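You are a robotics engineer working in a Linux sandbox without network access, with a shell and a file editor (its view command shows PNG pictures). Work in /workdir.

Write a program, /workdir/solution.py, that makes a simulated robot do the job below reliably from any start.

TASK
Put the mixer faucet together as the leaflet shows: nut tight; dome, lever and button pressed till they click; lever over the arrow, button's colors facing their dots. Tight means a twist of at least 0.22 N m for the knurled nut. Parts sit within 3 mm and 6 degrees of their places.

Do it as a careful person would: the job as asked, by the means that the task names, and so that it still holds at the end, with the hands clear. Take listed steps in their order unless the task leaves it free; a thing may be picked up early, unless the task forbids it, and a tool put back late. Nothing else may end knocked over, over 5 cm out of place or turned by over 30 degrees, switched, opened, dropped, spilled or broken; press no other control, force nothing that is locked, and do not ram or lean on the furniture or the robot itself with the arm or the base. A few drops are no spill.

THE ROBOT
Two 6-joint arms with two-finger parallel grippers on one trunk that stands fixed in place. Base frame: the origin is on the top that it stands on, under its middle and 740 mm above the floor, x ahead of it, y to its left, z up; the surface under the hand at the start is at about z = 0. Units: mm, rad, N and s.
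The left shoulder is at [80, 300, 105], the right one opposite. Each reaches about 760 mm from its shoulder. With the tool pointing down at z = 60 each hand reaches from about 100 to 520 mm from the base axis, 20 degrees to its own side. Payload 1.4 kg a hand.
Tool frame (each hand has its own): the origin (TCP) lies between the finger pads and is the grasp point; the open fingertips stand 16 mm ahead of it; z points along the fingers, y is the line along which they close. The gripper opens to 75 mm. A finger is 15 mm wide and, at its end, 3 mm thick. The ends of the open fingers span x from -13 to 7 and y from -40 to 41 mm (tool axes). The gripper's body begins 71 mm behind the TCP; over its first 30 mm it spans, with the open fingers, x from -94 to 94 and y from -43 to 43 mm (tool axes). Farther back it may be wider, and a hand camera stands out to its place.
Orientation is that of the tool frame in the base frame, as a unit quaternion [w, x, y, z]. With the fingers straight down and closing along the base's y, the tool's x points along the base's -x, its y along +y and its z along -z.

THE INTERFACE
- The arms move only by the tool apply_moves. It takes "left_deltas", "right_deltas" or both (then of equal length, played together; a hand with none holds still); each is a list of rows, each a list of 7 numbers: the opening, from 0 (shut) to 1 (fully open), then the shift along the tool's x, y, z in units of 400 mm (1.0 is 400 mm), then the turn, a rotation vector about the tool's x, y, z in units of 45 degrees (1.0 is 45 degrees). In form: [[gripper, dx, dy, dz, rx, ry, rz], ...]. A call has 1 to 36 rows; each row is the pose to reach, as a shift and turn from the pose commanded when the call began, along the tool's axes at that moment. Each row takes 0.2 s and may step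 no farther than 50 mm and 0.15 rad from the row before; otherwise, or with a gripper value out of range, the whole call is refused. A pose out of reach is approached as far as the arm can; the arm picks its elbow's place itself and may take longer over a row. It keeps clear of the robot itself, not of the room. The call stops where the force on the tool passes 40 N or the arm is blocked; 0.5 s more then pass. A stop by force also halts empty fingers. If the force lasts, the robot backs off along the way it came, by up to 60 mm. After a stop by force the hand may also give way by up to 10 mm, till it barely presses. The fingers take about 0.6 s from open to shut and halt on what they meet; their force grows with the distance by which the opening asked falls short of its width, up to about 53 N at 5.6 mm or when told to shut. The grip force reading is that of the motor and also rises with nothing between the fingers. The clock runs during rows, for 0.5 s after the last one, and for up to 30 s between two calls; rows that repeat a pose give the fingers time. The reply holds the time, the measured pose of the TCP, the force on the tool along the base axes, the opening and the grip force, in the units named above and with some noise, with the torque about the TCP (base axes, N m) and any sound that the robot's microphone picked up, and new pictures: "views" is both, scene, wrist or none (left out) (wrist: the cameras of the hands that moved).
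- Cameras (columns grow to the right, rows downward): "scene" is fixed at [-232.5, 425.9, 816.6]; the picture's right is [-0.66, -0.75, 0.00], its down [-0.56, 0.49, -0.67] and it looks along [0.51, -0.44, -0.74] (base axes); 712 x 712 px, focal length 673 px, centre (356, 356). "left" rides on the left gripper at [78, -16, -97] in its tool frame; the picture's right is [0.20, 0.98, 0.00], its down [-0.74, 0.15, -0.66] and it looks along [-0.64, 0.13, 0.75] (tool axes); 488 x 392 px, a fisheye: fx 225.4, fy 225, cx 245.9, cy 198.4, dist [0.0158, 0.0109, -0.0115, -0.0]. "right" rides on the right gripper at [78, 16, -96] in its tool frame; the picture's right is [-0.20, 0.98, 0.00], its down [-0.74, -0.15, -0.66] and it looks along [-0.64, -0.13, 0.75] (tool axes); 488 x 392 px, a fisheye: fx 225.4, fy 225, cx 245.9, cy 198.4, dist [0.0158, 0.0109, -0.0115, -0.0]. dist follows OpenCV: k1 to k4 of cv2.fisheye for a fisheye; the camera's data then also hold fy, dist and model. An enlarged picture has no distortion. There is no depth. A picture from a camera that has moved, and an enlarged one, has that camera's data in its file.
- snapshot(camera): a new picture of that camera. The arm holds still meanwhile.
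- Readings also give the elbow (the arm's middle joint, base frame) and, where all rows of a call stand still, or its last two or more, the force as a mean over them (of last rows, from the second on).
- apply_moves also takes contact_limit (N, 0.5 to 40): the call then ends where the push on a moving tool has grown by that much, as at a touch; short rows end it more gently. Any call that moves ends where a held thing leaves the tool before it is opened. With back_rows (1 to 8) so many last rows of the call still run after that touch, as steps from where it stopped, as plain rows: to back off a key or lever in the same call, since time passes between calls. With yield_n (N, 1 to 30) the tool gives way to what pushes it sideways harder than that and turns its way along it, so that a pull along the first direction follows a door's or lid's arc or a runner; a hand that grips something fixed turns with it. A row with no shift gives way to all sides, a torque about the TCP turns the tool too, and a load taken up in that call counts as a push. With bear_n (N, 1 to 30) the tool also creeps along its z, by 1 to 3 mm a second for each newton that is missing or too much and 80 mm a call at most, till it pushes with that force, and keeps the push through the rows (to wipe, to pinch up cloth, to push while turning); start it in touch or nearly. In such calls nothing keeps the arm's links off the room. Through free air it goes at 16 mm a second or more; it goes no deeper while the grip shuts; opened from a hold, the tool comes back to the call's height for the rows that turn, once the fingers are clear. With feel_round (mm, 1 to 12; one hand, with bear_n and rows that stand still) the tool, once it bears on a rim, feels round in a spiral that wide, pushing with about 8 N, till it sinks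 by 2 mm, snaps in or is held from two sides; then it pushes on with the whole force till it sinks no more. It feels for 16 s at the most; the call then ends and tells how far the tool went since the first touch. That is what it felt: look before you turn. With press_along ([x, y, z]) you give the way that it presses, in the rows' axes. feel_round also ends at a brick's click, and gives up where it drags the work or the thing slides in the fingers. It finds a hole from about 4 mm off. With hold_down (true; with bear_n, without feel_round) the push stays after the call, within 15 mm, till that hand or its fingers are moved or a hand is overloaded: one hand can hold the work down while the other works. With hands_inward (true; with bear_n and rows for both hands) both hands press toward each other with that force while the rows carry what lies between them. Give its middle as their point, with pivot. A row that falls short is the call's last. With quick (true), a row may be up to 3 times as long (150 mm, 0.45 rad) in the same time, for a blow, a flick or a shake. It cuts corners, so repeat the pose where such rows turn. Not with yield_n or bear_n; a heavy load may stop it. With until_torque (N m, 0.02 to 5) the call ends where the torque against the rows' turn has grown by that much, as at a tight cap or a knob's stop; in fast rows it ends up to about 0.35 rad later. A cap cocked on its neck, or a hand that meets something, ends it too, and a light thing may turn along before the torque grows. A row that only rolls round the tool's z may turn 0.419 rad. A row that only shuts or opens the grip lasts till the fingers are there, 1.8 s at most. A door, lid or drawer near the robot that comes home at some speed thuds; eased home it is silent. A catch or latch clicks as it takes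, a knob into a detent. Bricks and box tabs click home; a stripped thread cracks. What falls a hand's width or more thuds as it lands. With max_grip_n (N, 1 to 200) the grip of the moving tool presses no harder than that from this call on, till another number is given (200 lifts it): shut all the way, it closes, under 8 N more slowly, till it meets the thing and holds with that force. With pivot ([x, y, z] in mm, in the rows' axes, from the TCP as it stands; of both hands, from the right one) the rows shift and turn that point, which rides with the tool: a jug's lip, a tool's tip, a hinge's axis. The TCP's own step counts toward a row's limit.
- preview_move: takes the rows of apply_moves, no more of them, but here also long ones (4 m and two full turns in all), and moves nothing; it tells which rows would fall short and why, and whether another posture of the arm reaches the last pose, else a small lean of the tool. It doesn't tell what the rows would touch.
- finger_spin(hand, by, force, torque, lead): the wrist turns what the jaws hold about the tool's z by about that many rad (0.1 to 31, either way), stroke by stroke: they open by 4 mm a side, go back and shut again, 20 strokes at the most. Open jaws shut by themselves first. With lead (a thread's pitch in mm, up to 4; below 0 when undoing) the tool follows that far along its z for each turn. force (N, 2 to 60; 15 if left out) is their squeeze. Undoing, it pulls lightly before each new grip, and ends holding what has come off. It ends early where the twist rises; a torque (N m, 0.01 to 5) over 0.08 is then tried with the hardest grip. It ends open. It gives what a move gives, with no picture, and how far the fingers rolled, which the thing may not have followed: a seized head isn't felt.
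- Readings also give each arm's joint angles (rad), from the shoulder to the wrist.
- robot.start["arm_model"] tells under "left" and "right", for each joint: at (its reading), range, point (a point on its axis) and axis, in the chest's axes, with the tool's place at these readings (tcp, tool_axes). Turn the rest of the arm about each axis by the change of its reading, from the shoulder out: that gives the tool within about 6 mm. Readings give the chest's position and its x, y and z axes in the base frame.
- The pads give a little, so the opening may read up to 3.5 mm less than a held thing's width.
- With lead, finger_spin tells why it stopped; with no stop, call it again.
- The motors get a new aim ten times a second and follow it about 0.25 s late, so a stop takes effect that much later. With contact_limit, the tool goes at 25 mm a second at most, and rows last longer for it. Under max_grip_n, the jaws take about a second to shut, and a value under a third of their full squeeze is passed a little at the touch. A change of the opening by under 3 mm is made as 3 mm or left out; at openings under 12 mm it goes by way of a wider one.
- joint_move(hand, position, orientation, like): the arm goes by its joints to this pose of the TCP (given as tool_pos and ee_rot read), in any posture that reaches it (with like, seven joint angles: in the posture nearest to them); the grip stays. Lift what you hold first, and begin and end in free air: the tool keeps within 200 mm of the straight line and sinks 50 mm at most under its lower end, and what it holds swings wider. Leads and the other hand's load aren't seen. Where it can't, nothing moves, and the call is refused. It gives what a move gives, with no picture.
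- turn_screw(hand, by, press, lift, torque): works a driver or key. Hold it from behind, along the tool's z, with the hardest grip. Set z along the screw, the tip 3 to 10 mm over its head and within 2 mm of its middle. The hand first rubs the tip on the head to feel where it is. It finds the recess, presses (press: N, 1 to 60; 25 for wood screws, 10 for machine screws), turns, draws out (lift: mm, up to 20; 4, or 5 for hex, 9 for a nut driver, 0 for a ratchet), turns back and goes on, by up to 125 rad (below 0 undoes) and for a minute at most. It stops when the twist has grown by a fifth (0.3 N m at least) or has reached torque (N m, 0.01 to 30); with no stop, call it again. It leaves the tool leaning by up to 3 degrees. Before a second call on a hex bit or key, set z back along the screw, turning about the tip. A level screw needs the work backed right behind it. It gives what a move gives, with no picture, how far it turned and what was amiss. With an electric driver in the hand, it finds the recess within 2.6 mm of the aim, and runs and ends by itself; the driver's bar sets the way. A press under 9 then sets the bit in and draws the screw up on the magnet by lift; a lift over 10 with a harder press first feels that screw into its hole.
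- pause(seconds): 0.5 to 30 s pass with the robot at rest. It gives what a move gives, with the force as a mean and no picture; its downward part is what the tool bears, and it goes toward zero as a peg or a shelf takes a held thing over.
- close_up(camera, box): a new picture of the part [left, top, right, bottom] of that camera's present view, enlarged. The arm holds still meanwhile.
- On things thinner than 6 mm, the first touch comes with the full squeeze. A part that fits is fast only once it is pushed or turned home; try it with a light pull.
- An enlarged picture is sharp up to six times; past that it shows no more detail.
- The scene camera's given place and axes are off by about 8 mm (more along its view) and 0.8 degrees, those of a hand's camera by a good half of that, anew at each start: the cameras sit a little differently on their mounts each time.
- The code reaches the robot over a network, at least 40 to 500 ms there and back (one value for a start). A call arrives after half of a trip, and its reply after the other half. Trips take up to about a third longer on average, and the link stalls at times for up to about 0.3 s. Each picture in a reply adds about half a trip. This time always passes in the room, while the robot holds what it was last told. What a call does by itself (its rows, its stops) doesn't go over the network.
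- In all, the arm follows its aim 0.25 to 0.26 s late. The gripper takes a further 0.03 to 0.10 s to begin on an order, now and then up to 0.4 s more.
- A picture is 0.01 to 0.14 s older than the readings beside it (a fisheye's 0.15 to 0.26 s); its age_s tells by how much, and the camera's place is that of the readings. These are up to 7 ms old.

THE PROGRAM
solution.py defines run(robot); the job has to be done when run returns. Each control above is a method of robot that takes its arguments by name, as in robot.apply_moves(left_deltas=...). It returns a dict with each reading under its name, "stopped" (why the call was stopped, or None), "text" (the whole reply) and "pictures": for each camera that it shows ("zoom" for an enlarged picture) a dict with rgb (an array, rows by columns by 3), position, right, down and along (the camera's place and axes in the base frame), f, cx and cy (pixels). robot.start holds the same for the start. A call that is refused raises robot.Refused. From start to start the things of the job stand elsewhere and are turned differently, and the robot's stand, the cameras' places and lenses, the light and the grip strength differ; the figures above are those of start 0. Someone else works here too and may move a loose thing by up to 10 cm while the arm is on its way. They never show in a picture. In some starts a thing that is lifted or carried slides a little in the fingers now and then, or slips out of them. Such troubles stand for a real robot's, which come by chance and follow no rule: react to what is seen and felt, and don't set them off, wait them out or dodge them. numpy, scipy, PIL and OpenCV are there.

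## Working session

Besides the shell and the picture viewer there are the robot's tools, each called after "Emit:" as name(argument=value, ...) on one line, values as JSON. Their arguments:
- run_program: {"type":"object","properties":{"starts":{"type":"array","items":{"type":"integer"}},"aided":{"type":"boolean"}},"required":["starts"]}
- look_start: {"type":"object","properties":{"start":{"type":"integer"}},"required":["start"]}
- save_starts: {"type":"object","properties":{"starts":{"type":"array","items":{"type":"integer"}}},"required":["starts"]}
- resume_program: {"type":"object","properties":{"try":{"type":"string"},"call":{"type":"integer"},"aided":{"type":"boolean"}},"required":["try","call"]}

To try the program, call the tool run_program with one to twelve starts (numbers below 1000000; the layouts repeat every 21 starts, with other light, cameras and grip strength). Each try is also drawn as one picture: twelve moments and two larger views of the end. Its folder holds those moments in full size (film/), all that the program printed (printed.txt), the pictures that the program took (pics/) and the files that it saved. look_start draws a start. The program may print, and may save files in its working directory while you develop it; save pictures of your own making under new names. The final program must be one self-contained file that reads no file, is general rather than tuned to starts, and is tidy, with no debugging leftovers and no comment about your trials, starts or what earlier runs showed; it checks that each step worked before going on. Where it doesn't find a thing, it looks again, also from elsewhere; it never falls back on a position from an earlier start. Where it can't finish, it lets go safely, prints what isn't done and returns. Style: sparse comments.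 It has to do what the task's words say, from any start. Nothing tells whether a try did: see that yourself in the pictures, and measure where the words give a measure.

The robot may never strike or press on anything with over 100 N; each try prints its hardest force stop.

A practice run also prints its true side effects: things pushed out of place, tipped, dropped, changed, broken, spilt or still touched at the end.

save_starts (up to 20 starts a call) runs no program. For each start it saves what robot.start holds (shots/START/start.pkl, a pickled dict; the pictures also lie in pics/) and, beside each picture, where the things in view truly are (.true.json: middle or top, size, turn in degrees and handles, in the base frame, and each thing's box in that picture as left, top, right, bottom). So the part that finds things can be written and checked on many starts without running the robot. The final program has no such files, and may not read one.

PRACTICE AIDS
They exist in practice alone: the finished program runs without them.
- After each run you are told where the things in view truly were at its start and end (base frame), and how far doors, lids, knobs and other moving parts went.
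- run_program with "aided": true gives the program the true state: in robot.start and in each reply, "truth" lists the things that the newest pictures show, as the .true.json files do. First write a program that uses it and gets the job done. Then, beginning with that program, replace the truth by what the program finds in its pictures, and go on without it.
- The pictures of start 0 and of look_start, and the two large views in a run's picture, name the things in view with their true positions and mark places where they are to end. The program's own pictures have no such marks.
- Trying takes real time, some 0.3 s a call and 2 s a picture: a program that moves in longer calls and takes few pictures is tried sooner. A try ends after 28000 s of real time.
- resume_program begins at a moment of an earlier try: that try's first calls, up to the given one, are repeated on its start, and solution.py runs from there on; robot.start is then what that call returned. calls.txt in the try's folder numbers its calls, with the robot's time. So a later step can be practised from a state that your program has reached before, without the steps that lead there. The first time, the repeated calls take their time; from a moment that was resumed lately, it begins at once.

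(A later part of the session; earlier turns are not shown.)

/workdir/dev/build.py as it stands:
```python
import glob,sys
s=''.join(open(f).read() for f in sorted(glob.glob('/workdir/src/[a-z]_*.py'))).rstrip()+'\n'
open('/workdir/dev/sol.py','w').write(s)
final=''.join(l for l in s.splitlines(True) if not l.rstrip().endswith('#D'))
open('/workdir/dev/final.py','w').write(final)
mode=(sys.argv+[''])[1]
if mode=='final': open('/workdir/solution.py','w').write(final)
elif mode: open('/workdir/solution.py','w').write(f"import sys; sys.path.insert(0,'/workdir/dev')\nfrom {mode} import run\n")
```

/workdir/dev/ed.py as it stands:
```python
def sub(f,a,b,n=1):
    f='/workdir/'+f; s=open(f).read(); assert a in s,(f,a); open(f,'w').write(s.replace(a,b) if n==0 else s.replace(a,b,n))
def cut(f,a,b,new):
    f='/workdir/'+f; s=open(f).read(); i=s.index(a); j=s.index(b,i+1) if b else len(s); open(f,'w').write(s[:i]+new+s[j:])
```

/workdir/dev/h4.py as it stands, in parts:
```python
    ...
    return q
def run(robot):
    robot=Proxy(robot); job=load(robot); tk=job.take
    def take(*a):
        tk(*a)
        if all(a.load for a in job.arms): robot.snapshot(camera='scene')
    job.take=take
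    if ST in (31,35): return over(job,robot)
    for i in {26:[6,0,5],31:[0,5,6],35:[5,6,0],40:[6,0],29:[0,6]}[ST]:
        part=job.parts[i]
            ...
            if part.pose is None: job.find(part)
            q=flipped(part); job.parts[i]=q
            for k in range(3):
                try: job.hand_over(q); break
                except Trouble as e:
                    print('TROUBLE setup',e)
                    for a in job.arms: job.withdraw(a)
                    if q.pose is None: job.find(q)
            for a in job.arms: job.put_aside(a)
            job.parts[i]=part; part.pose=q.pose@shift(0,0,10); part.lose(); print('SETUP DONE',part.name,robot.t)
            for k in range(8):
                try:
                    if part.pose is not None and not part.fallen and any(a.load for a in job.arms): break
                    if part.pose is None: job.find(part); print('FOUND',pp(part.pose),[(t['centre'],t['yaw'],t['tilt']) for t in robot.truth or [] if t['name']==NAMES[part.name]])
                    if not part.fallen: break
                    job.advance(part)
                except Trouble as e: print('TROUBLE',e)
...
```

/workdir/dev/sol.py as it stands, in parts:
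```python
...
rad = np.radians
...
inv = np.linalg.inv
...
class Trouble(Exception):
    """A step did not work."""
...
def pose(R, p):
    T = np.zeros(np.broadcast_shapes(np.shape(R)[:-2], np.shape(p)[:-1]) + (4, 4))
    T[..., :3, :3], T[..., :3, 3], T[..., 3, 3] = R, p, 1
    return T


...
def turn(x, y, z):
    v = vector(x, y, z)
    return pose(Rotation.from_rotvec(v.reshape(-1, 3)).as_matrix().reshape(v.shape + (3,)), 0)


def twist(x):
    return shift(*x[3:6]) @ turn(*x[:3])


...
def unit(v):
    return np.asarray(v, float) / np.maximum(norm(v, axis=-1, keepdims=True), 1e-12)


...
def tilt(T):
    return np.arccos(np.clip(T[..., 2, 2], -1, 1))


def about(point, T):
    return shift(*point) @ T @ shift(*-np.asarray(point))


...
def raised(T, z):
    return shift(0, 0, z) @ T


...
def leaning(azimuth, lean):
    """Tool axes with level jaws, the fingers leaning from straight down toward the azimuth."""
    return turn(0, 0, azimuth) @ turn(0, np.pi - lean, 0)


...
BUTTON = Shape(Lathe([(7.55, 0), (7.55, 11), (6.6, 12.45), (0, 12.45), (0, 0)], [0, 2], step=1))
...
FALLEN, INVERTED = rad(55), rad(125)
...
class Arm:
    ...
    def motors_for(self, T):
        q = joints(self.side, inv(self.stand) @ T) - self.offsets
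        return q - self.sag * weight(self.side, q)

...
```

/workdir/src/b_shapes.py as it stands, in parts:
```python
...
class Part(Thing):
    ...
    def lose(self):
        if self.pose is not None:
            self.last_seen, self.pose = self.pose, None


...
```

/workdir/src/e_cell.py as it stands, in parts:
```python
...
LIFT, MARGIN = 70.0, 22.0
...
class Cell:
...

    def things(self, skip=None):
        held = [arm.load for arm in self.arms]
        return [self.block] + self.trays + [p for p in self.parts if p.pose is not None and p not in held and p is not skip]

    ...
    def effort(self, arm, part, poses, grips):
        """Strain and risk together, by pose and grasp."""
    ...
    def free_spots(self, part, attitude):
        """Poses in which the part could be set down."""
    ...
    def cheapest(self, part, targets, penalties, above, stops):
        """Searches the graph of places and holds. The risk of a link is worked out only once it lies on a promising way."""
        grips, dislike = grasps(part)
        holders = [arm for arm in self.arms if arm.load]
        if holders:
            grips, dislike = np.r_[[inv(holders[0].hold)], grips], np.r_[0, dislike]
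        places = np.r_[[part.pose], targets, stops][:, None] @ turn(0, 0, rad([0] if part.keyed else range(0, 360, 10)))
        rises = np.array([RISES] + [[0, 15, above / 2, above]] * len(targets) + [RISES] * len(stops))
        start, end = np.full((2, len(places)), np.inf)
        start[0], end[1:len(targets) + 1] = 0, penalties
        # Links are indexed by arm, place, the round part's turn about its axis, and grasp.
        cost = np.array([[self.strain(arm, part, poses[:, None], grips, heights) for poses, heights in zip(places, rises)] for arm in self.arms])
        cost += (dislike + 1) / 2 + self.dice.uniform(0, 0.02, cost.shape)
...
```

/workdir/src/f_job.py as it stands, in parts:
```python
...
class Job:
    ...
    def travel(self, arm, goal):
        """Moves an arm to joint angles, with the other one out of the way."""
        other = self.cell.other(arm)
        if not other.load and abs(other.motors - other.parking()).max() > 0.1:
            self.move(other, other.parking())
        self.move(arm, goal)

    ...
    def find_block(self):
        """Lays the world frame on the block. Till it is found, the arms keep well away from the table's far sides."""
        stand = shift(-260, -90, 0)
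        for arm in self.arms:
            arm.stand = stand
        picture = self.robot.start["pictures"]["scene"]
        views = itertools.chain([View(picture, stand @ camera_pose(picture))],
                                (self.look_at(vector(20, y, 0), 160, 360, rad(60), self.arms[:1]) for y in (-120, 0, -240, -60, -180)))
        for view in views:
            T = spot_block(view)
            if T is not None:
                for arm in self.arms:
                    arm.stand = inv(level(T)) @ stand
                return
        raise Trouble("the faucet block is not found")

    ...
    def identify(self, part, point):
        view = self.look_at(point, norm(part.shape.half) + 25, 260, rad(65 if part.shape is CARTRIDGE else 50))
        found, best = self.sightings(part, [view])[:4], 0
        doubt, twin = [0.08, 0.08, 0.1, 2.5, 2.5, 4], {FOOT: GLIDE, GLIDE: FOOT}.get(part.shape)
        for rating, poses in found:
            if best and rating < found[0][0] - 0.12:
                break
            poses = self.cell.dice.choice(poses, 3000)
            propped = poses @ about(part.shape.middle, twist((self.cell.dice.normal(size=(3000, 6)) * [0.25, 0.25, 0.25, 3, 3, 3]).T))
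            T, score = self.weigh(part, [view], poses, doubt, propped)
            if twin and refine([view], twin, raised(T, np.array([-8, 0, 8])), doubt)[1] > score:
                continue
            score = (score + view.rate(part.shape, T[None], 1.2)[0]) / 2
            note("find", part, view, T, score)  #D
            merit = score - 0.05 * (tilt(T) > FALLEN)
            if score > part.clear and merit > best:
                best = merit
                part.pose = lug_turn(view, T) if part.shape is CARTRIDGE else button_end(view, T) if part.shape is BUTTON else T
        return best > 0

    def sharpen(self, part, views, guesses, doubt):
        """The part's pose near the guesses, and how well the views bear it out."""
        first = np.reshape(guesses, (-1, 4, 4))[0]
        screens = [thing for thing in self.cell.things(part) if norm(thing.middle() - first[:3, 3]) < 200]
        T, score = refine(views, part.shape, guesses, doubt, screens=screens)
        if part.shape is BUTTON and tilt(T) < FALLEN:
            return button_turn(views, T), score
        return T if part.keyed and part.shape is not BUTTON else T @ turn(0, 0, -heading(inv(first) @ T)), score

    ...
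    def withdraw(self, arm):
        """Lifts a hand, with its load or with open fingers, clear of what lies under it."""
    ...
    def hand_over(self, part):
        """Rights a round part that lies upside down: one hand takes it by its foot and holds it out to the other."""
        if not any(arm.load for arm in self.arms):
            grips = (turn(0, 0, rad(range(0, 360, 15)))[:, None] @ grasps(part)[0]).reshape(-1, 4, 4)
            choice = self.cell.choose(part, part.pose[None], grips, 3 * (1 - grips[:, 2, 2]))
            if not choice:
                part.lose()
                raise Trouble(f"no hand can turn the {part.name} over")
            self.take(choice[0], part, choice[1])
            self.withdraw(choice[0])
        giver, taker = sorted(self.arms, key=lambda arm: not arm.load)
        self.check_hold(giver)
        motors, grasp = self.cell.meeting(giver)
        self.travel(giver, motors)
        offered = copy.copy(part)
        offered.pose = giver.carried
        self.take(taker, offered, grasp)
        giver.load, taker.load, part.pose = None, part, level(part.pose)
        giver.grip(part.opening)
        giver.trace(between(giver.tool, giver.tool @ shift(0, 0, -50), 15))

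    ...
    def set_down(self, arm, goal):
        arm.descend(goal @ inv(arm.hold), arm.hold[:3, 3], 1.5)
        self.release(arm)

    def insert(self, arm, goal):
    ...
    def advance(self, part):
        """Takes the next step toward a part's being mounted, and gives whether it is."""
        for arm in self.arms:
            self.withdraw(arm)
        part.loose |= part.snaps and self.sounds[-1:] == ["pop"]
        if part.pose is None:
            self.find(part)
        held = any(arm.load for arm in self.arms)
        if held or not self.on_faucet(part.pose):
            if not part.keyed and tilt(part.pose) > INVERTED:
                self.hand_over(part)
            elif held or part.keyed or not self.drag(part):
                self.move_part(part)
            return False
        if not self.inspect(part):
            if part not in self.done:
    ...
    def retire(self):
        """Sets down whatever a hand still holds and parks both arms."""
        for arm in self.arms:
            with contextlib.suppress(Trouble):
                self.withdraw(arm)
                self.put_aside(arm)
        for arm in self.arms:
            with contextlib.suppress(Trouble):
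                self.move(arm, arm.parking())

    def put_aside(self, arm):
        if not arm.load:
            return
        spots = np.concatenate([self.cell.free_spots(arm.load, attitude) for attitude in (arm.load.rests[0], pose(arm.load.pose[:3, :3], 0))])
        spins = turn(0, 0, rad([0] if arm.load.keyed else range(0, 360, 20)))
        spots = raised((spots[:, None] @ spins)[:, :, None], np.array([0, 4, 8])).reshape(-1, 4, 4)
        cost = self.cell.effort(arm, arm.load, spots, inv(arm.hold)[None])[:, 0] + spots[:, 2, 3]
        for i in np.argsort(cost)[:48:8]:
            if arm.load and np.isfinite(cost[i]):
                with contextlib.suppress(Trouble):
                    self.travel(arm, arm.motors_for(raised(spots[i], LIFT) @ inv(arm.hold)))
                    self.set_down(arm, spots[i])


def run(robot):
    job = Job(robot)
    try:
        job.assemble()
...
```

View /tmp/m.jpg

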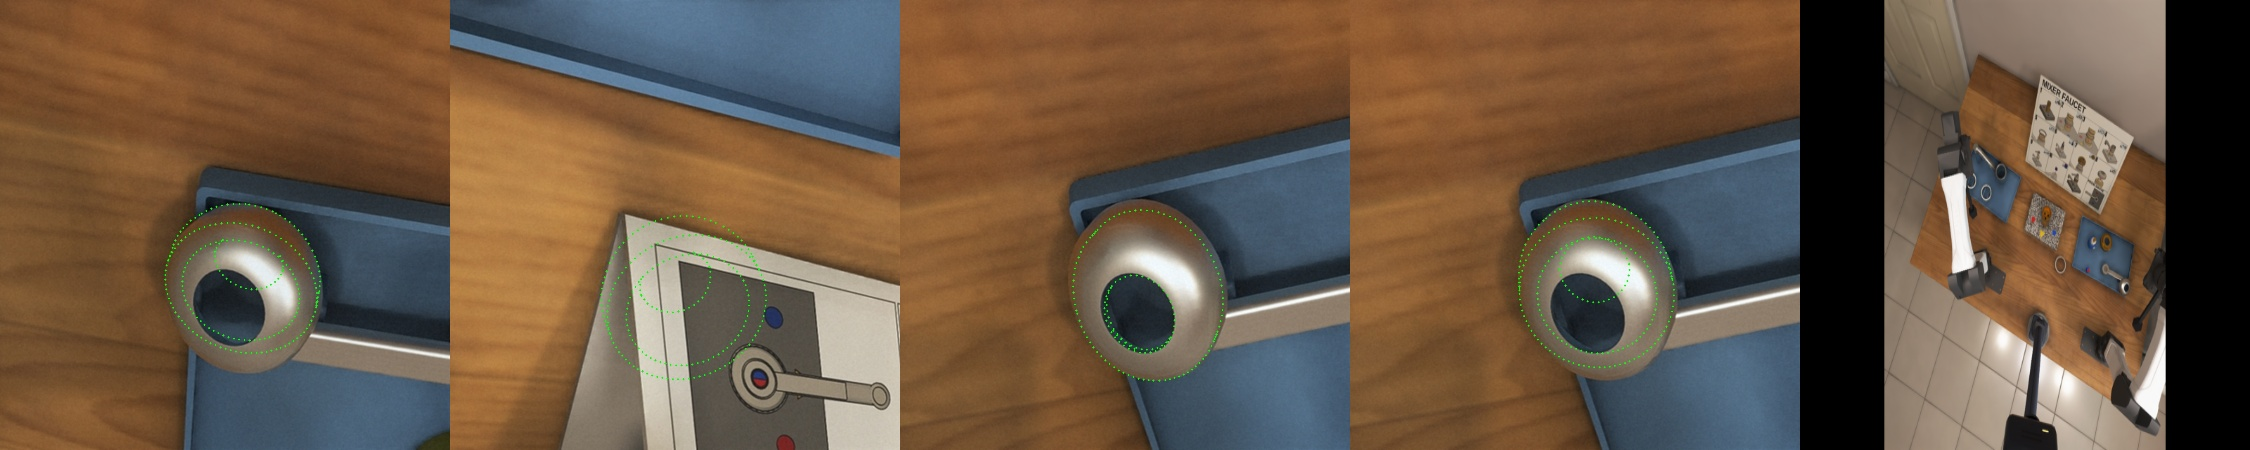

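```bash
cd /workdir/dev; cat > /tmp/e.py <<'E'
import sys; sys.path.insert(0,'/workdir/dev')
from ed import *
sub('src/f_job.py','''            poses = self.cell.dice.choice(poses, 3000)
            propped = poses @ about(part.shape.middle, twist((self.cell.dice.normal(size=(3000, 6)) * [0.25, 0.25, 0.25, 3, 3, 3]).T))
''','''            poses, (nearer, *jolt) = self.cell.dice.choice(poses, 3000), self.cell.dice.normal(size=(7, 3000))
            propped = poses @ about(part.shape.middle, twist(np.repeat([0.25, 3], 3)[:, None] * jolt))
            propped[:, :3, 3] += np.outer(np.maximum(18 * nearer, 0), unit(view.eye - point))
''')
sub('src/f_job.py','if part.shape is BUTTON and tilt(T) < FALLEN:','if part.shape is BUTTON and tilt(T) < FALLEN and not part.fallen:')
cut('src/f_job.py','    def put_aside(self, arm):','def run(robot)','''    def put_aside(self, arm):
        """Sets a held part down in a free spot: the right way up if the hand can, else as it comes."""
        part = arm.load
        for attitude in (*part.rests, pose((leaning(0, rad(20)) @ arm.hold)[:3, :3], 0)):
            spots = self.cell.free_spots(part, attitude)[:, None] @ turn(0, 0, rad([0] if part.keyed else range(0, 360, 20)))
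            spots = raised(spots[:, :, None], np.array([0, 4, 8])).reshape(-1, 4, 4)
            cost = self.cell.effort(arm, part, spots, inv(arm.hold)[None])[:, 0] + spots[:, 2, 3]
            if np.isfinite(cost).any():
                with contextlib.suppress(Trouble):
                    self.travel(arm, arm.motors_for(raised(spots[cost.argmin()], LIFT) @ inv(arm.hold)))
                    self.set_down(arm, spots[cost.argmin()])
            if not arm.load:
                return
        raise Trouble(f"there is no place for the {part.name}")


''')
sub('src/f_job.py','''            with contextlib.suppress(Trouble):
                self.withdraw(arm)
                self.put_aside(arm)
''','''            with contextlib.suppress(Trouble, ValueError):
                self.withdraw(arm)
                if arm.load:
                    self.put_aside(arm)
''')
sub('src/f_job.py','''            for arm in self.arms:
                self.put_aside(arm)
            part.lose()''','''            for arm in self.holders():
                self.put_aside(arm)
            part.lose()''')
sub('src/f_job.py','self.holders()','self.cell.holders()')
sub('src/f_job.py','if not any(arm.load for arm in self.arms):','if not self.cell.holders():')
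sub('src/f_job.py','held = any(arm.load for arm in self.arms)','held = self.cell.holders()')
sub('src/e_cell.py','''    def things(self, skip=None):''','''    def holders(self):
        return [arm for arm in self.arms if arm.load]

    def things(self, skip=None):''')
sub('src/e_cell.py','holders = [arm for arm in self.arms if arm.load]\n        if holders','holders = self.holders()\n        if holders')
sub('dev/h4.py','for a in job.arms: job.put_aside(a)','for a in job.cell.holders(): job.put_aside(a)')
E
python3 /tmp/e.py; python3 build.py full; python3 w20.py 048_start29/v_063 048_start29/v_068 048_start29/v_074 048_start29/v_052 048_start29/v_032 2>&1 | grep -v truth;  (head -32 /tmp/views.txt | xargs python3 w20.py > /tmp/o1.txt 2>&1 &) ; tail -n +33 /tmp/views.txt | xargs python3 w20.py > /tmp/o2.txt 2>&1; sleep 20; cat /tmp/o1.txt /tmp/o2.txt | sort -k2,2 | cut -c10-150 | awk '{printf "%s | ", $0; if (NR%2==0) print ""}'
```

```text
048_start29/v_063 dome 0.55 21 -> 23 [(0.83, 16, 23), (0.47, 24, 156)] 4
048_start29/v_068 dome 0.6 26 -> 24 [(0.81, 17, 24), (0.49, 12, 138)] 3
048_start29/v_074 dome 0.56 25 -> 24 [(0.82, 16, 24), (0.47, 21, 148)] 4
048_start29/v_052 dome 0.55 164 -> False [(0.55, 13, 178), (0.58, 18, 14)] 3
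048_start29/v_032 dome 0.53 0 -> False [(0.44, 14, 3), (0.43, 14, 173)] 4
51/v_009 dome 0.62 0 -> False [(0.62, 0, 0), (0.33, 17, 173)] 4 | 53/v_009 dome 0.63 0 -> False [(0.62, 0, 0), (0.37, 21, 148)] 4 | 
54/v_008 dome 0.7 1 -> 1 [(0.71, 0, 1), (0.45, 18, 174)] 3 | 55/v_014 dome 0.71 0 -> 0 [(0.71, 0, 0), (0.43, 22, 179)] 3 | 
57/v_007 dome 0.71 0 -> 1 [(0.71, 0, 1)] 2 | 58/v_007 dome 0.7 0 -> 0 [(0.69, 0, 0)] 2 | 
59/v_007 dome 0.72 0 -> 0 [(0.72, 0, 0)] 2 | 60/v_011 dome 0.73 0 -> 0 [(0.72, 0, 0)] 2 | 
63/v_009 dome 0.74 1 -> 0 [(0.73, 0, 0)] 2 | 64/v_007 dome 0.72 0 -> 0 [(0.71, 0, 0)] 2 | 
65/v_007 dome 0.76 0 -> 0 [(0.75, 0, 0)] 3 | 66/v_010 dome 0.69 0 -> 0 [(0.67, 0, 0)] 2 | 
67/v_006 dome 0.69 0 -> 0 [(0.69, 0, 0)] 3 | 68/v_007 dome 0.7 0 -> 0 [(0.7, 0, 0)] 3 | 
69/v_027 dome 0.7 0 -> 0 [(0.7, 0, 0), (0.44, 15, 174)] 3 | 70/v_008 dome 0.76 0 -> 0 [(0.75, 0, 0)] 2 | 
71/v_007 dome 0.71 0 -> 0 [(0.71, 0, 0)] 2 | 73/v_007 dome 0.75 0 -> 0 [(0.75, 0, 0)] 2 | 
74/v_007 dome 0.71 0 -> 0 [(0.71, 0, 0)] 2 | 77/v_011 dome 0.73 0 -> 0 [(0.72, 0, 0)] 2 | 
51/v_000 foot ring 0.6 0 -> False [] 5 | 53/v_000 foot ring 0.87 0 -> 0 [(0.87, 0, 0)] 4 | 
54/v_000 foot ring 0.82 0 -> 0 [(0.83, 0, 0)] 4 | 55/v_000 foot ring 0.88 0 -> 0 [(0.87, 0, 0)] 3 | 
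57/v_000 foot ring 0.81 0 -> 0 [(0.81, 0, 0)] 3 | 58/v_000 foot ring 0.81 0 -> 0 [(0.82, 0, 0), (0.6, 8, 179)] 3 | 
59/v_000 foot ring 0.83 0 -> 0 [(0.84, 0, 0)] 3 | 60/v_001 foot ring 0.63 0 -> False [] 7 | 
63/v_000 foot ring 0.83 0 -> 0 [(0.82, 0, 0)] 4 | 64/v_000 foot ring 0.89 0 -> 0 [(0.89, 0, 0)] 4 | 
65/v_000 foot ring 0.87 0 -> 0 [(0.87, 0, 0)] 4 | 66/v_000 foot ring 0.83 0 -> 0 [(0.82, 0, 0), (0.65, 9, 179)] 3 | 
67/v_000 foot ring 0.84 0 -> 0 [(0.83, 0, 0), (0.65, 10, 179)] 4 | 68/v_000 foot ring 0.83 0 -> 0 [(0.83, 0, 0)] 4 | 
69/v_000 foot ring 0.9 0 -> 0 [(0.89, 0, 0)] 3 | 70/v_000 foot ring 0.83 0 -> 0 [(0.83, 0, 0)] 4 | 
71/v_000 foot ring 0.82 0 -> 0 [(0.81, 0, 0)] 3 | 73/v_000 foot ring 0.81 0 -> 0 [(0.8, 0, 0)] 4 | 
74/v_000 foot ring 0.8 0 -> 0 [(0.81, 0, 0)] 3 | 77/v_000 foot ring 0.82 0 -> 0 [(0.82, 0, 0)] 3 | 
82/v_000 foot ring 0.89 0 -> 0 [(0.89, 0, 0)] 2 | 51/v_005 spout 0.7 32 -> 32 [(0.72, 0, 32)] 4 | 
53/v_003 spout 0.76 0 -> 0 [(0.76, 0, 0), (0.54, 11, 1), (0.34, 29, 86), (0.32, 226, 84)] 7 | 54/v_002 spout 0.69 0 -> 0 [(0.73, 0, 0)] 3 | 
55/v_003 spout 0.76 0 -> 2 [(0.68, 6, 2)] 3 | 57/v_002 spout 0.74 0 -> 0 [(0.75, 2, 0)] 2 | 
58/v_002 spout 0.71 0 -> 0 [(0.75, 0, 0)] 2 | 59/v_002 spout 0.7 27 -> 27 [(0.72, 1, 27)] 3 | 
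60/v_006 spout 0.72 0 -> 0 [(0.73, 0, 0)] 3 | 63/v_003 spout 0.71 1 -> 0 [(0.76, 0, 0)] 3 | 
64/v_002 spout 0.72 0 -> 0 [(0.72, 0, 0)] 3 | 65/v_002 spout 0.71 30 -> 30 [(0.76, 1, 30)] 3 | 
66/v_002 spout 0.71 33 -> 31 [(0.69, 0, 31), (0.38, 285, 39)] 5 | 67/v_002 spout 0.74 1 -> 0 [(0.76, 0, 0)] 3 | 
68/v_002 spout 0.7 0 -> 0 [(0.73, 1, 0)] 3 | 69/v_006 spout 0.58 81 -> 79 [(0.69, 7, 79), (0.38, 18, 66), (0.3, 37, 28), (0.35, 116, 5)] 6 | 
70/v_003 spout 0.77 30 -> 29 [(0.79, 0, 29)] 3 | 71/v_002 spout 0.64 1 -> 0 [(0.75, 6, 0)] 3 | 
73/v_002 spout 0.71 31 -> 32 [(0.74, 1, 32), (0.36, 191, 84), (0.41, 26, 89)] 5 | 74/v_002 spout 0.73 0 -> 0 [(0.75, 0, 0)] 2 | 
77/v_006 spout 0.66 30 -> 30 [(0.68, 0, 30)] 2 | foot ring | 
foot ring | foot ring | 
```

Emit:
run_program(starts=[90,91,87,92,89,98,103,101], aided=true)

```text
start 90: the program ran to its end; ended at 1307 s after 647 calls; force stops 0; side effects: none; picture: runs/049_start90/film.png
truly, at the start (base frame, mm): foot ring middle [121.0, 91.0, 6.0], turned 37.0 degrees; glide ring middle [293.0, 283.0, 15.0], turned -90.0 degrees; glide ring middle [293.0, 195.0, 15.0], turned -90.0 degrees; swivel spout middle [441.0, 289.0, 27.0], turned 123.0 degrees; valve cartridge middle [316.0, -322.0, 42.0], turned 164.0 degrees; knurled nut middle [374.0, -400.0, 18.0], turned -87.0 degrees; dome cover middle [379.0, -488.0, 13.0], turned -87.0 degrees; faucet lever middle [246.0, -481.0, 17.0], turned 76.0 degrees; hot and cold button middle [195.0, -383.0, 7.0], turned 147.0 degrees; parts tray middle [335.0, 196.0, 37.0], turned -90.0 degrees; parts tray middle [332.0, -402.0, 11.0], turned -87.0 degrees; leaflet middle [559.0, -48.0, 133.0], turned -91.0 degrees; faucet block middle [315.0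, -113.0, 61.0], turned -90.0 degrees
truly, at the end (base frame, mm): foot ring middle [315.0, -113.0, 38.0], turned -67.0 degrees; glide ring middle [315.0, -113.0, 46.0], turned -157.0 degrees; glide ring middle [315.0, -114.0, 101.0], turned -145.0 degrees; swivel spout middle [255.0, -111.0, 100.0], turned -91.0 degrees; knurled nut middle [315.0, -113.0, 118.0], turned -66.0 degrees; dome cover middle [315.0, -113.0, 134.0], turned -30.0 degrees; faucet lever middle [277.0, -112.0, 159.0], turned -91.0 degrees; hot and cold button middle [315.0, -113.0, 175.0], turned -90.0 degrees; parts tray middle [332.0, -402.0, 11.0], turned -87.0 degrees; parts tray middle [335.0, 196.0, 37.0], turned -90.0 degrees; faucet block middle [315.0, -113.0, 61.0], turned -90.0 degrees

start 91: the program ran to its end; ended at 1689 s after 716 calls; force stops 0; side effects: none; picture: runs/049_start91/film.png
truly, at the start (base frame, mm): foot ring middle [170.0, 84.0, 6.0], turned 100.0 degrees; glide ring middle [278.0, 260.0, 15.0], turned -90.0 degrees; glide ring middle [278.0, 172.0, 15.0], turned -90.0 degrees; swivel spout middle [397.0, 244.0, 30.0], turned -40.0 degrees; valve cartridge middle [321.0, -299.0, 42.0], turned 70.0 degrees; knurled nut middle [346.0, -383.0, 18.0], turned -92.0 degrees; dome cover middle [342.0, -470.0, 13.0], turned -92.0 degrees; faucet lever middle [223.0, -414.0, 11.0], turned 59.0 degrees; hot and cold button middle [237.0, -489.0, 11.0], turned -110.0 degrees; parts tray middle [320.0, 172.0, 37.0], turned -90.0 degrees; parts tray middle [304.0, -381.0, 11.0], turned -92.0 degrees; faucet block middle [315.0, -113.0, 61.0], turned -90.0 degrees
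truly, at the end (base frame, mm): foot ring middle [315.0, -113.0, 38.0], turned -6.0 degrees; glide ring middle [315.0, -113.0, 101.0], turned -169.0 degrees; glide ring middle [315.0, -113.0, 46.0], turned -150.0 degrees; swivel spout middle [255.0, -112.0, 100.0], turned -91.0 degrees; knurled nut middle [315.0, -113.0, 118.0], turned -55.0 degrees; dome cover middle [315.0, -113.0, 134.0], turned -10.0 degrees; faucet lever middle [278.0, -112.0, 159.0], turned -92.0 degrees; hot and cold button middle [315.0, -113.0, 175.0], turned -91.0 degrees; parts tray middle [308.0, -380.0, 11.0], turned -92.0 degrees; parts tray middle [320.0, 172.0, 37.0], turned -90.0 degrees; faucet block middle [315.0, -113.0, 61.0], turned -90.0 degrees; leaflet middle [566.0, -169.0, 133.0], turned -84.0 degrees

start 87: the program ran to its end; ended at 1808 s after 803 calls; force stops 0; side effects: none; picture: runs/049_start87/film.png
truly, at the start (base frame, mm): foot ring middle [247.0, 360.0, 6.0], turned -166.0 degrees; glide ring middle [261.0, 237.0, 15.0], turned -94.0 degrees; glide ring middle [254.0, 149.0, 15.0], turned -94.0 degrees; swivel spout middle [374.0, 232.0, 31.0], turned 155.0 degrees; valve cartridge middle [321.0, -295.0, 42.0], turned 83.0 degrees; knurled nut middle [339.0, -394.0, 18.0], turned -177.0 degrees; dome cover middle [373.0, -489.0, 13.0], turned -123.0 degrees; faucet lever middle [278.0, -451.0, 19.0], turned 0.0 degrees; hot and cold button middle [226.0, -447.0, 7.0], turned 46.0 degrees; parts tray middle [296.0, 146.0, 37.0], turned -94.0 degrees; parts tray middle [320.0, -398.0, 11.0], turned -90.0 degrees; leaflet middle [560.0, -61.0, 133.0], turned -89.0 degrees; faucet block middle [315.0, -113.0, 61.0], turned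 -90.0 degrees
truly, at the end (base frame, mm): foot ring middle [315.0, -113.0, 38.0], turned -167.0 degrees; glide ring middle [315.0, -113.0, 101.0], turned -158.0 degrees; glide ring middle [315.0, -113.0, 46.0], turned -167.0 degrees; swivel spout middle [255.0, -114.0, 100.0], turned -89.0 degrees; knurled nut middle [315.0, -113.0, 118.0], turned -125.0 degrees; dome cover middle [315.0, -113.0, 134.0], turned -47.0 degrees; faucet lever middle [278.0, -113.0, 159.0], turned -91.0 degrees; parts tray middle [321.0, -397.0, 11.0], turned -90.0 degrees; parts tray middle [294.0, 147.0, 37.0], turned -94.0 degrees; faucet block middle [315.0, -113.0, 61.0], turned -90.0 degrees

start 92: the program ran to its end; ended at 1234 s after 597 calls; force stops 0; side effects: none; picture: runs/049_start92/film.png
truly, at the start (base frame, mm): foot ring middle [148.0, 479.0, 6.0], turned -2.0 degrees; glide ring middle [297.0, 483.0, 15.0], turned -94.0 degrees; glide ring middle [291.0, 396.0, 15.0], turned -94.0 degrees; swivel spout middle [376.0, 405.0, 57.0], turned 176.0 degrees; valve cartridge middle [338.0, -151.0, 42.0], turned -52.0 degrees; knurled nut middle [369.0, -216.0, 18.0], turned -88.0 degrees; dome cover middle [386.0, -318.0, 13.0], turned 34.0 degrees; faucet lever middle [286.0, -271.0, 19.0], turned 2.0 degrees; hot and cold button middle [255.0, -160.0, 11.0], turned 66.0 degrees; parts tray middle [327.0, -217.0, 11.0], turned -88.0 degrees; parts tray middle [333.0, 393.0, 37.0], turned -94.0 degrees; faucet block middle [315.0, 87.0, 61.0], turned -90.0 degrees; leaflet middle [553.0, 40.0, 133.0], turned -93.0 degrees
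truly, at the end (base frame, mm): foot ring middle [315.0, 87.0, 38.0], turned -75.0 degrees; glide ring middle [315.0, 87.0, 101.0], turned -111.0 degrees; glide ring middle [315.0, 86.0, 46.0], turned -130.0 degrees; swivel spout middle [255.0, 87.0, 100.0], turned -90.0 degrees; knurled nut middle [315.0, 87.0, 118.0], turned -97.0 degrees; dome cover middle [315.0, 87.0, 134.0], turned 121.0 degrees; faucet lever middle [278.0, 87.0, 159.0], turned -90.0 degrees; hot and cold button middle [315.0, 87.0, 174.0], turned -90.0 degrees; parts tray middle [333.0, 393.0, 37.0], turned -94.0 degrees; parts tray middle [327.0, -217.0, 11.0], turned -88.0 degrees; faucet block middle [315.0, 87.0, 61.0], turned -90.0 degrees

start 89: the program ran to its end; ended at 1293 s after 628 calls; force stops 0; side effects: none; picture: runs/049_start89/film.png
truly, at the start (base frame, mm): foot ring middle [184.0, 225.0, 6.0], turned -69.0 degrees; glide ring middle [294.0, 380.0, 15.0], turned -90.0 degrees; glide ring middle [293.0, 292.0, 15.0], turned -90.0 degrees; swivel spout middle [377.0, 307.0, 57.0], turned 180.0 degrees; valve cartridge middle [302.0, -189.0, 42.0], turned 145.0 degrees; knurled nut middle [357.0, -277.0, 18.0], turned -162.0 degrees; dome cover middle [376.0, -400.0, 13.0], turned 89.0 degrees; faucet lever middle [273.0, -371.0, 15.0], turned -70.0 degrees; hot and cold button middle [173.0, -227.0, 7.0], turned -64.0 degrees; parts tray middle [335.0, 292.0, 37.0], turned -90.0 degrees; parts tray middle [320.0, -298.0, 11.0], turned -90.0 degrees; leaflet middle [556.0, -89.0, 133.0], turned -79.0 degrees; faucet block middle [315.0, -13.0, 61.0], turned -90.0 degrees
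truly, at the end (base frame, mm): foot ring middle [315.0, -13.0, 38.0], turned -76.0 degrees; glide ring middle [315.0, -13.0, 46.0], turned -136.0 degrees; glide ring middle [314.0, -13.0, 101.0], turned -117.0 degrees; swivel spout middle [255.0, -12.0, 100.0], turned -91.0 degrees; knurled nut middle [315.0, -13.0, 118.0], turned -136.0 degrees; dome cover middle [315.0, -13.0, 134.0], turned 110.0 degrees; faucet lever middle [277.0, -12.0, 159.0], turned -91.0 degrees; hot and cold button middle [315.0, -13.0, 174.0], turned -91.0 degrees; parts tray middle [335.0, 292.0, 37.0], turned -90.0 degrees; parts tray middle [320.0, -298.0, 11.0], turned -90.0 degrees

start 98: the program ran to its end; ended at 1837 s after 746 calls; force stops 0; side effects: none; picture: runs/049_start98/film.png
truly, at the start (base frame, mm): foot ring middle [206.0, 394.0, 6.0], turned 20.0 degrees; glide ring middle [259.0, 469.0, 15.0], turned -73.0 degrees; glide ring middle [285.0, 385.0, 15.0], turned -73.0 degrees; swivel spout middle [380.0, 422.0, 32.0], turned -171.0 degrees; valve cartridge middle [314.0, -161.0, 42.0], turned 86.0 degrees; knurled nut middle [370.0, -211.0, 18.0], turned -93.0 degrees; dome cover middle [370.0, -315.0, 13.0], turned 45.0 degrees; faucet lever middle [122.0, -91.0, 9.0], turned -140.0 degrees; hot and cold button middle [142.0, -178.0, 7.0], turned 3.0 degrees; parts tray middle [325.0, 398.0, 37.0], turned -73.0 degrees; parts tray middle [328.0, -208.0, 11.0], turned -93.0 degrees; faucet block middle [315.0, 87.0, 61.0], turned -90.0 degrees; leaflet middle [573.0, 119.0, 133.0], turned -86.0 degrees
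truly, at the end (base frame, mm): foot ring middle [315.0, 87.0, 38.0], turned 82.0 degrees; glide ring middle [315.0, 87.0, 46.0], turned -158.0 degrees; glide ring middle [315.0, 88.0, 101.0], turned -108.0 degrees; swivel spout middle [255.0, 86.0, 100.0], turned -89.0 degrees; knurled nut middle [315.0, 87.0, 118.0], turned -47.0 degrees; dome cover middle [315.0, 87.0, 134.0], turned 140.0 degrees; faucet lever middle [278.0, 87.0, 159.0], turned -90.0 degrees; hot and cold button middle [315.0, 87.0, 174.0], turned -89.0 degrees; parts tray middle [324.0, 397.0, 37.0], turned -73.0 degrees; parts tray middle [328.0, -207.0, 11.0], turned -93.0 degrees; faucet block middle [315.0, 87.0, 61.0], turned -90.0 degrees

start 103: the program ran to its end; ended at 1269 s after 577 calls; force stops 0; side effects: none; picture: runs/049_start103/film.png
truly, at the start (base frame, mm): foot ring middle [147.0, 71.0, 6.0], turned 91.0 degrees; glide ring middle [281.0, 270.0, 15.0], turned -88.0 degrees; glide ring middle [284.0, 182.0, 15.0], turned -88.0 degrees; swivel spout middle [367.0, 200.0, 57.0], turned -178.0 degrees; valve cartridge middle [336.0, -295.0, 42.0], turned -77.0 degrees; knurled nut middle [378.0, -375.0, 18.0], turned -94.0 degrees; dome cover middle [371.0, -463.0, 13.0], turned -94.0 degrees; faucet lever middle [290.0, -452.0, 19.0], turned 24.0 degrees; hot and cold button middle [227.0, -345.0, 7.0], turned 120.0 degrees; parts tray middle [336.0, -372.0, 11.0], turned -94.0 degrees; parts tray middle [326.0, 183.0, 37.0], turned -88.0 degrees; faucet block middle [315.0, -113.0, 61.0], turned -90.0 degrees; leaflet middle [536.0, 9.0, 133.0], turned -88.0 degrees
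truly, at the end (base frame, mm): foot ring middle [316.0, -113.0, 38.0], turned -13.0 degrees; glide ring middle [315.0, -113.0, 46.0], turned -166.0 degrees; glide ring middle [315.0, -114.0, 101.0], turned -151.0 degrees; swivel spout middle [255.0, -114.0, 100.0], turned -90.0 degrees; knurled nut middle [315.0, -113.0, 118.0], turned -54.0 degrees; dome cover middle [315.0, -113.0, 134.0], turned 5.0 degrees; faucet lever middle [277.0, -112.0, 159.0], turned -90.0 degrees; hot and cold button middle [315.0, -113.0, 174.0], turned -89.0 degrees; parts tray middle [336.0, -372.0, 11.0], turned -94.0 degrees; parts tray middle [326.0, 183.0, 37.0], turned -88.0 degrees; faucet block middle [315.0, -113.0, 61.0], turned -90.0 degrees

start 101: the program ran to its end; ended at 1320 s after 653 calls; force stops 0; side effects: none; picture: runs/049_start101/film.png
truly, at the start (base frame, mm): foot ring middle [131.0, 224.0, 6.0], turned -1.0 degrees; glide ring middle [295.0, 246.0, 15.0], turned -92.0 degrees; glide ring middle [292.0, 158.0, 15.0], turned -91.0 degrees; swivel spout middle [382.0, 103.0, 35.0], turned 8.0 degrees; valve cartridge middle [331.0, -309.0, 42.0], turned 99.0 degrees; knurled nut middle [376.0, -411.0, 18.0], turned -92.0 degrees; dome cover middle [373.0, -499.0, 13.0], turned -92.0 degrees; faucet lever middle [258.0, -486.0, 15.0], turned -155.0 degrees; hot and cold button middle [214.0, -352.0, 7.0], turned 105.0 degrees; parts tray middle [334.0, -410.0, 11.0], turned -92.0 degrees; parts tray middle [334.0, 157.0, 37.0], turned -92.0 degrees; leaflet middle [560.0, -159.0, 133.0], turned -88.0 degrees; faucet block middle [315.0, -113.0, 61.0], turned -90.0 degrees
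truly, at the end (base frame, mm): foot ring middle [315.0, -113.0, 38.0], turned -111.0 degrees; glide ring middle [316.0, -113.0, 46.0], turned -153.0 degrees; glide ring middle [315.0, -113.0, 102.0], turned -162.0 degrees; swivel spout middle [255.0, -113.0, 100.0], turned -89.0 degrees; knurled nut middle [315.0, -113.0, 118.0], turned -65.0 degrees; dome cover middle [315.0, -113.0, 134.0], turned -128.0 degrees; faucet lever middle [278.0, -112.0, 159.0], turned -91.0 degrees; hot and cold button middle [315.0, -113.0, 175.0], turned -89.0 degrees; parts tray middle [334.0, -410.0, 11.0], turned -92.0 degrees; parts tray middle [334.0, 157.0, 37.0], turned -92.0 degrees; faucet block middle [315.0, -113.0, 61.0], turned -90.0 degrees; leaflet middle [560.0, -159.0, 133.0], turned -88.0 degrees
```

```bash
cd /workdir; cat > tr.sh <<'E'
#!/bin/bash
for d in runs/$1_*; do echo "## $d"; grep -v "^ \|^== \|^[a-z ]* \(left\|right\) [0-9]\|calibrated to" $d/log.txt | cut -c1-110; grep "^   \[" $d/log.txt | grep -v "heard: snap\|torque against" | cut -c1-130 | head -${2:-8}; done
E
chmod +x tr.sh; ./tr.sh 049; grep -v "weigh\|moved" runs/049_start87/log.txt | sed -n '/done lever/,$p' | cut -c1-150 | head -70
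```

```text
## runs/049_start101
foot ring: the right hand does not get down
The faucet is assembled.
END 1320.1 1705.6257812976837
   [97] right hand out of reach, approached as far as the arm can: row 3 (row 3: the arm would meet the robot's body; short by 11.
   [99] right hand out of reach, approached as far as the arm can: row 1 (row 1: the arm would meet the robot's body; short by 7.0
   [456] stopped in row 23 (right hand): the torque grew by the amount asked; the commanded pose is now the measured one
   [462] stopped in row 25 (right hand): the torque grew by the amount asked; the commanded pose is now the measured one
## runs/049_start103
The faucet is assembled.
END 1269.1 1631.9868249893188
   [379] stopped in row 22 (right hand): the torque grew by the amount asked; the commanded pose is now the measured one
   [385] stopped in row 3 (right hand): the torque grew by the amount asked; the commanded pose is now the measured one
## runs/049_start87
cartridge: the cartridge slipped out
nut: the nut slipped out
button: the fingers missed the button
button: the fingers missed the button
button: the button slipped out
Stopped: the button is not found. Not mounted: button
END 1807.8 2316.7942559719086
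   [365] stopped in row 8 (right hand): the held thing left the tool; the commanded pose is now the measured one
   [448] stopped in row 20 (right hand): the torque grew by the amount asked; the commanded pose is now the measured one
   [454] stopped in row 14 (right hand): the torque grew by the amount asked; the commanded pose is now the measured one
   [686] stopped in row 29 (right hand): the held thing left the tool; the commanded pose is now the measured one
## runs/049_start89
no truth foot ring
no truth foot ring
no truth min() iterable argument is empty
The faucet is assembled.
END 1293.4 1756.7165863513947
   [394] stopped in row 20 (left hand): the torque grew by the amount asked; the commanded pose is now the measured one
   [400] stopped in row 7 (left hand): the torque grew by the amount asked; the commanded pose is now the measured one
## runs/049_start90
dome: the dome slipped out
The faucet is assembled.
END 1307.2 1720.132006406784
   [442] stopped in row 23 (right hand): the torque grew by the amount asked; the commanded pose is now the measured one
   [449] stopped in row 29 (right hand): the torque grew by the amount asked; the commanded pose is now the measured one
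   [468] stopped in row 7 (right hand): the held thing left the tool; the commanded pose is now the measured one
## runs/049_start91
button: the fingers missed the button
button: the fingers missed the button
The faucet is assembled.
END 1688.3 2121.697049856186
   [446] stopped in row 29 (right hand): the torque grew by the amount asked; the commanded pose is now the measured one
   [456] stopped in row 7 (right hand): the torque grew by the amount asked; the commanded pose is now the measured one
   [460] stopped in row 15 (right hand): the torque grew by the amount asked; the commanded pose is now the measured one
## runs/049_start92
The faucet is assembled.
END 1234.3 1638.8232941627502
   [371] stopped in row 25 (left hand): the torque grew by the amount asked; the commanded pose is now the measured one
   [377] stopped in row 5 (left hand): the torque grew by the amount asked; the commanded pose is now the measured one
## runs/049_start98
lever: the lever slipped out
The faucet is assembled.
END 1837.2 2497.5614824295044
   [430] stopped in row 24 (left hand): the torque grew by the amount asked; the commanded pose is now the measured one
   [436] stopped in row 15 (left hand): the torque grew by the amount asked; the commanded pose is now the measured one
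   [532] heard: thud | stopped in row 6 (left hand): the held thing left the tool; the commanded pose is now the measured one
== CKPT call 576 t=1203.1 real=1659 wait=1102 pics=130 rss=431 done lever
button right 7.7 spare 15 h 10.0 [ -20. -210.    4.] yaw 40.0 tilt 0.0 lean 22.0
  pre #78 button: [ -88.91 -334.18    2.61] yaw 134.8 tilt 0.2 score 0.89
  pre #79 button: [ -88.63 -334.01    2.42] yaw 135.3 tilt 0.5 score 0.92
  pre #80 button: [ -88.81 -333.99    2.3 ] yaw 135.6 tilt 0.6 score 0.93
  grasp miss [ 0.3  -2.01  1.82] width 0.0 [ 0.1 -0.7  1.9]
button: the fingers missed the button
  find #81 button: [ -86.19 -327.87    2.43] yaw 133.3 tilt 0.6 score 0.85
button right 9.8 spare 15 h 10.0 [ -20. -210.    4.] yaw -140.0 tilt 0.0 lean 15.0
  pre #82 button: [ -87.02 -328.69    3.34] yaw 133.2 tilt 1.0 score 0.89
  pre #83 button: [ -86.75 -329.02    2.42] yaw 132.3 tilt 0.4 score 0.91
  pre #84 button: [ -86.28 -328.52    2.29] yaw 134.0 tilt 0.5 score 0.91
  grasp miss [-0.49 -0.8   2.  ] width 0.0 [ 0.1 -0.4  0.8]
button: the fingers missed the button
  find #85 button: [ -86.42 -327.52    2.16] yaw 133.8 tilt 0.7 score 0.85
  find #86 button: [ -86.67 -331.05    9.81] yaw 176.1 tilt 86.9 score 0.68
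button right 10.8 spare 15 h 12.0 [-35. 180.   4.] yaw 120.0 tilt 0.0 lean 43.0
  pre #87 button: [ -85.79 -328.08    1.36] yaw 133.0 tilt 1.3 score 0.88
  pre #88 button: [ -86.04 -328.59    1.04] yaw 133.6 tilt 0.2 score 0.92
  pre #89 button: [ -85.7  -328.      1.14] yaw 133.7 tilt 0.2 score 0.88
  grasp miss [0.28 0.2  1.03] width 13.0 [-0.5 -0.2  3.1]
  hand #90 button: [-33.91 179.78  73.69] yaw 115.6 tilt 0.9 score 0.88
button right 5.8 spare 15 h 11.0 [  0.    0.  167.5] yaw 0.0 tilt 0.0 lean 29.0
  pre #91 button: [-34.16 178.09   4.75] yaw 123.7 tilt 0.7 score 0.90
  pre #92 button: [-33.83 177.62   4.54] yaw 124.5 tilt 0.8 score 0.92
  pre #93 button: [-34.83 179.55   3.44] yaw 125.2 tilt 0.2 score 0.90
  grasp miss [ 0.23 -0.09  0.37] width 13.3 [-0.8 -0.1  1.3]
   [686] stopped in row 29 (right hand): the held thing left the tool; the commanded pose is now the measured one
button: the button slipped out
  seat #94 button: [ -3.06   4.49 167.93] yaw 52.0 tilt 19.4 score 0.60
  seat #95 button: [ -0.03  -0.15 165.01] yaw 151.0 tilt 0.7 score 0.35
  seat #96 button: [ -0.35   1.29 167.06] yaw 132.4 tilt 1.7 score 0.29
  tray [-21.35 260.82  -0.72] yaw -3.0 tilt 0.0 ['[-19. 259.   0.] yaw -4.0 tilt 0.0']
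  tray [   5.   -282.77    0.13] yaw 0.6 tilt 0.1 ['[   5. -285.    0.] yaw 0.0 tilt 0.0']
  seat #97 button: [ -2.83  -2.74 168.  ] yaw -104.6 tilt 9.9 score 0.55
  seat #98 button: [  0.25  -0.54 165.11] yaw 129.2 tilt 0.2 score 0.44
  seat #99 button: [ -0.84  -0.48 164.29] yaw 91.9 tilt 3.7 score 0.43
  tray [-20.49 259.75  -1.57] yaw -3.4 tilt 0.1 ['[-19. 259.   0.] yaw -4.0 tilt 0.0']
  tray [   7.23 -281.32    1.83] yaw 0.3 tilt 0.1 ['[   5. -285.    0.] yaw 0.0 tilt 0.0']
  seat #100 button: [ -0.12   0.08 164.18] yaw -16.4 tilt 1.0 score 0.51
  seat #101 button: [ -0.26  -0.42 164.93] yaw -108.7 tilt 1.2 score 0.47
  seat #102 button: [ -1.96  -0.91 165.01] yaw -150.7 tilt 19.7 score 0.50
  tray [-20.48 260.38  -0.31] yaw -3.4 tilt 0.0 ['[-19. 259.   0.] yaw -4.0 tilt 0.0']
  tray [   6.55 -283.87   -0.18] yaw 0.1 tilt 0.1 ['[   5. -285.    0.] yaw 0.0 tilt 0.0']
  seat #103 button: [  0.24   0.78 165.84] yaw 156.6 tilt 2.6 score 0.46
  seat #104 button: [ -0.04   0.31 165.48] yaw 144.2 tilt 1.1 score 0.44
  seat #105 button: [ -0.06   0.53 163.74] yaw 135.5 tilt 12.1 score 0.44
Stopped: the button is not found. Not mounted: button
END 1807.8 2316.7942559719086
```

```bash
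cd /workdir; grep -v "weigh\|moved" runs/049_start91/log.txt | sed -n '/done lever/,/hover button/p' | cut -c1-150; python3 - <<'E'
import cv2,numpy as np,glob
fs=[f'runs/049_start87/v_{i:03}_pre.jpg' for i in (80,84,89)]+sorted(glob.glob('runs/049_start91/v_*_pre.jpg'))[-13:][2::3][:3]
print(fs)
cv2.imwrite('/tmp/m.jpg',np.vstack([np.hstack([cv2.resize(cv2.imread(f),(480,480)) for f in fs[k:k+3]]) for k in (0,3)]))
E
```

```text
== CKPT call 604 t=1482.7 real=1892 wait=1354 pics=130 rss=427 done lever
button right 5.9 spare 15 h 10.0 [ -0.    0.  167.5] yaw 0.0 tilt 0.0 lean 22.0
  pre #73 button: [ -78.36 -375.92    6.08] yaw -20.3 tilt 0.5 score 0.88
  pre #74 button: [ -78.78 -375.72    6.06] yaw -19.7 tilt 0.3 score 0.92
  pre #75 button: [ -78.11 -374.92    6.21] yaw -19.9 tilt 0.2 score 0.94
  grasp miss [-0.25 -2.22  2.51] width 0.0 [0.1 0.3 1.4]
button: the fingers missed the button
  find #76 button: [ -70.98 -366.94    5.55] yaw -18.7 tilt 1.1 score 0.89
  find #77 button: [ -67.87 -371.15   11.53] yaw 124.3 tilt 86.8 score 0.72
button right 7.8 spare 15 h 10.0 [ -35. -195.    4.] yaw 40.0 tilt 0.0 lean 15.0
  pre #78 button: [ -71.45 -368.67    4.92] yaw -22.5 tilt 0.3 score 0.93
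  pre #79 button: [ -70.82 -368.28    5.18] yaw -18.9 tilt 0.4 score 0.95
  pre #80 button: [ -70.04 -367.28    5.56] yaw -19.1 tilt 1.1 score 0.91
  grasp miss [-0.01  0.59  1.31] width 0.0 [0.  0.3 1.4]
button: the fingers missed the button
  find #81 button: [ -77.57 -363.59    5.44] yaw -53.8 tilt 0.5 score 0.87
  find #82 button: [ -72.02 -366.3     9.87] yaw 63.4 tilt 86.7 score 0.70
button right 7.2 spare 15 h 12.0 [  0.    0.  167.5] yaw -0.0 tilt 0.0 lean 36.0
  pre #83 button: [ -79.39 -364.99    5.19] yaw -54.4 tilt 0.1 score 0.88
  pre #84 button: [ -80.75 -365.24    6.06] yaw -53.8 tilt 0.3 score 0.84
  pre #85 button: [ -75.19 -365.05    3.45] yaw -56.1 tilt 1.5 score 0.75
  grasp miss [ 0.14 -0.41 -1.58] width 13.4 [-0.1  0.1 -0.1]
  hand #86 button: [  0.8   -2.43 195.91] yaw -0.6 tilt 1.0 score 0.89
== CKPT call 669 t=1604.3 real=2011 wait=1448 pics=144 rss=427 hover button
['runs/049_start87/v_080_pre.jpg', 'runs/049_start87/v_084_pre.jpg', 'runs/049_start87/v_089_pre.jpg', 'runs/049_start91/v_067_pre.jpg', 'runs/049_start91/v_074_pre.jpg', 'runs/049_start91/v_079_pre.jpg']
```

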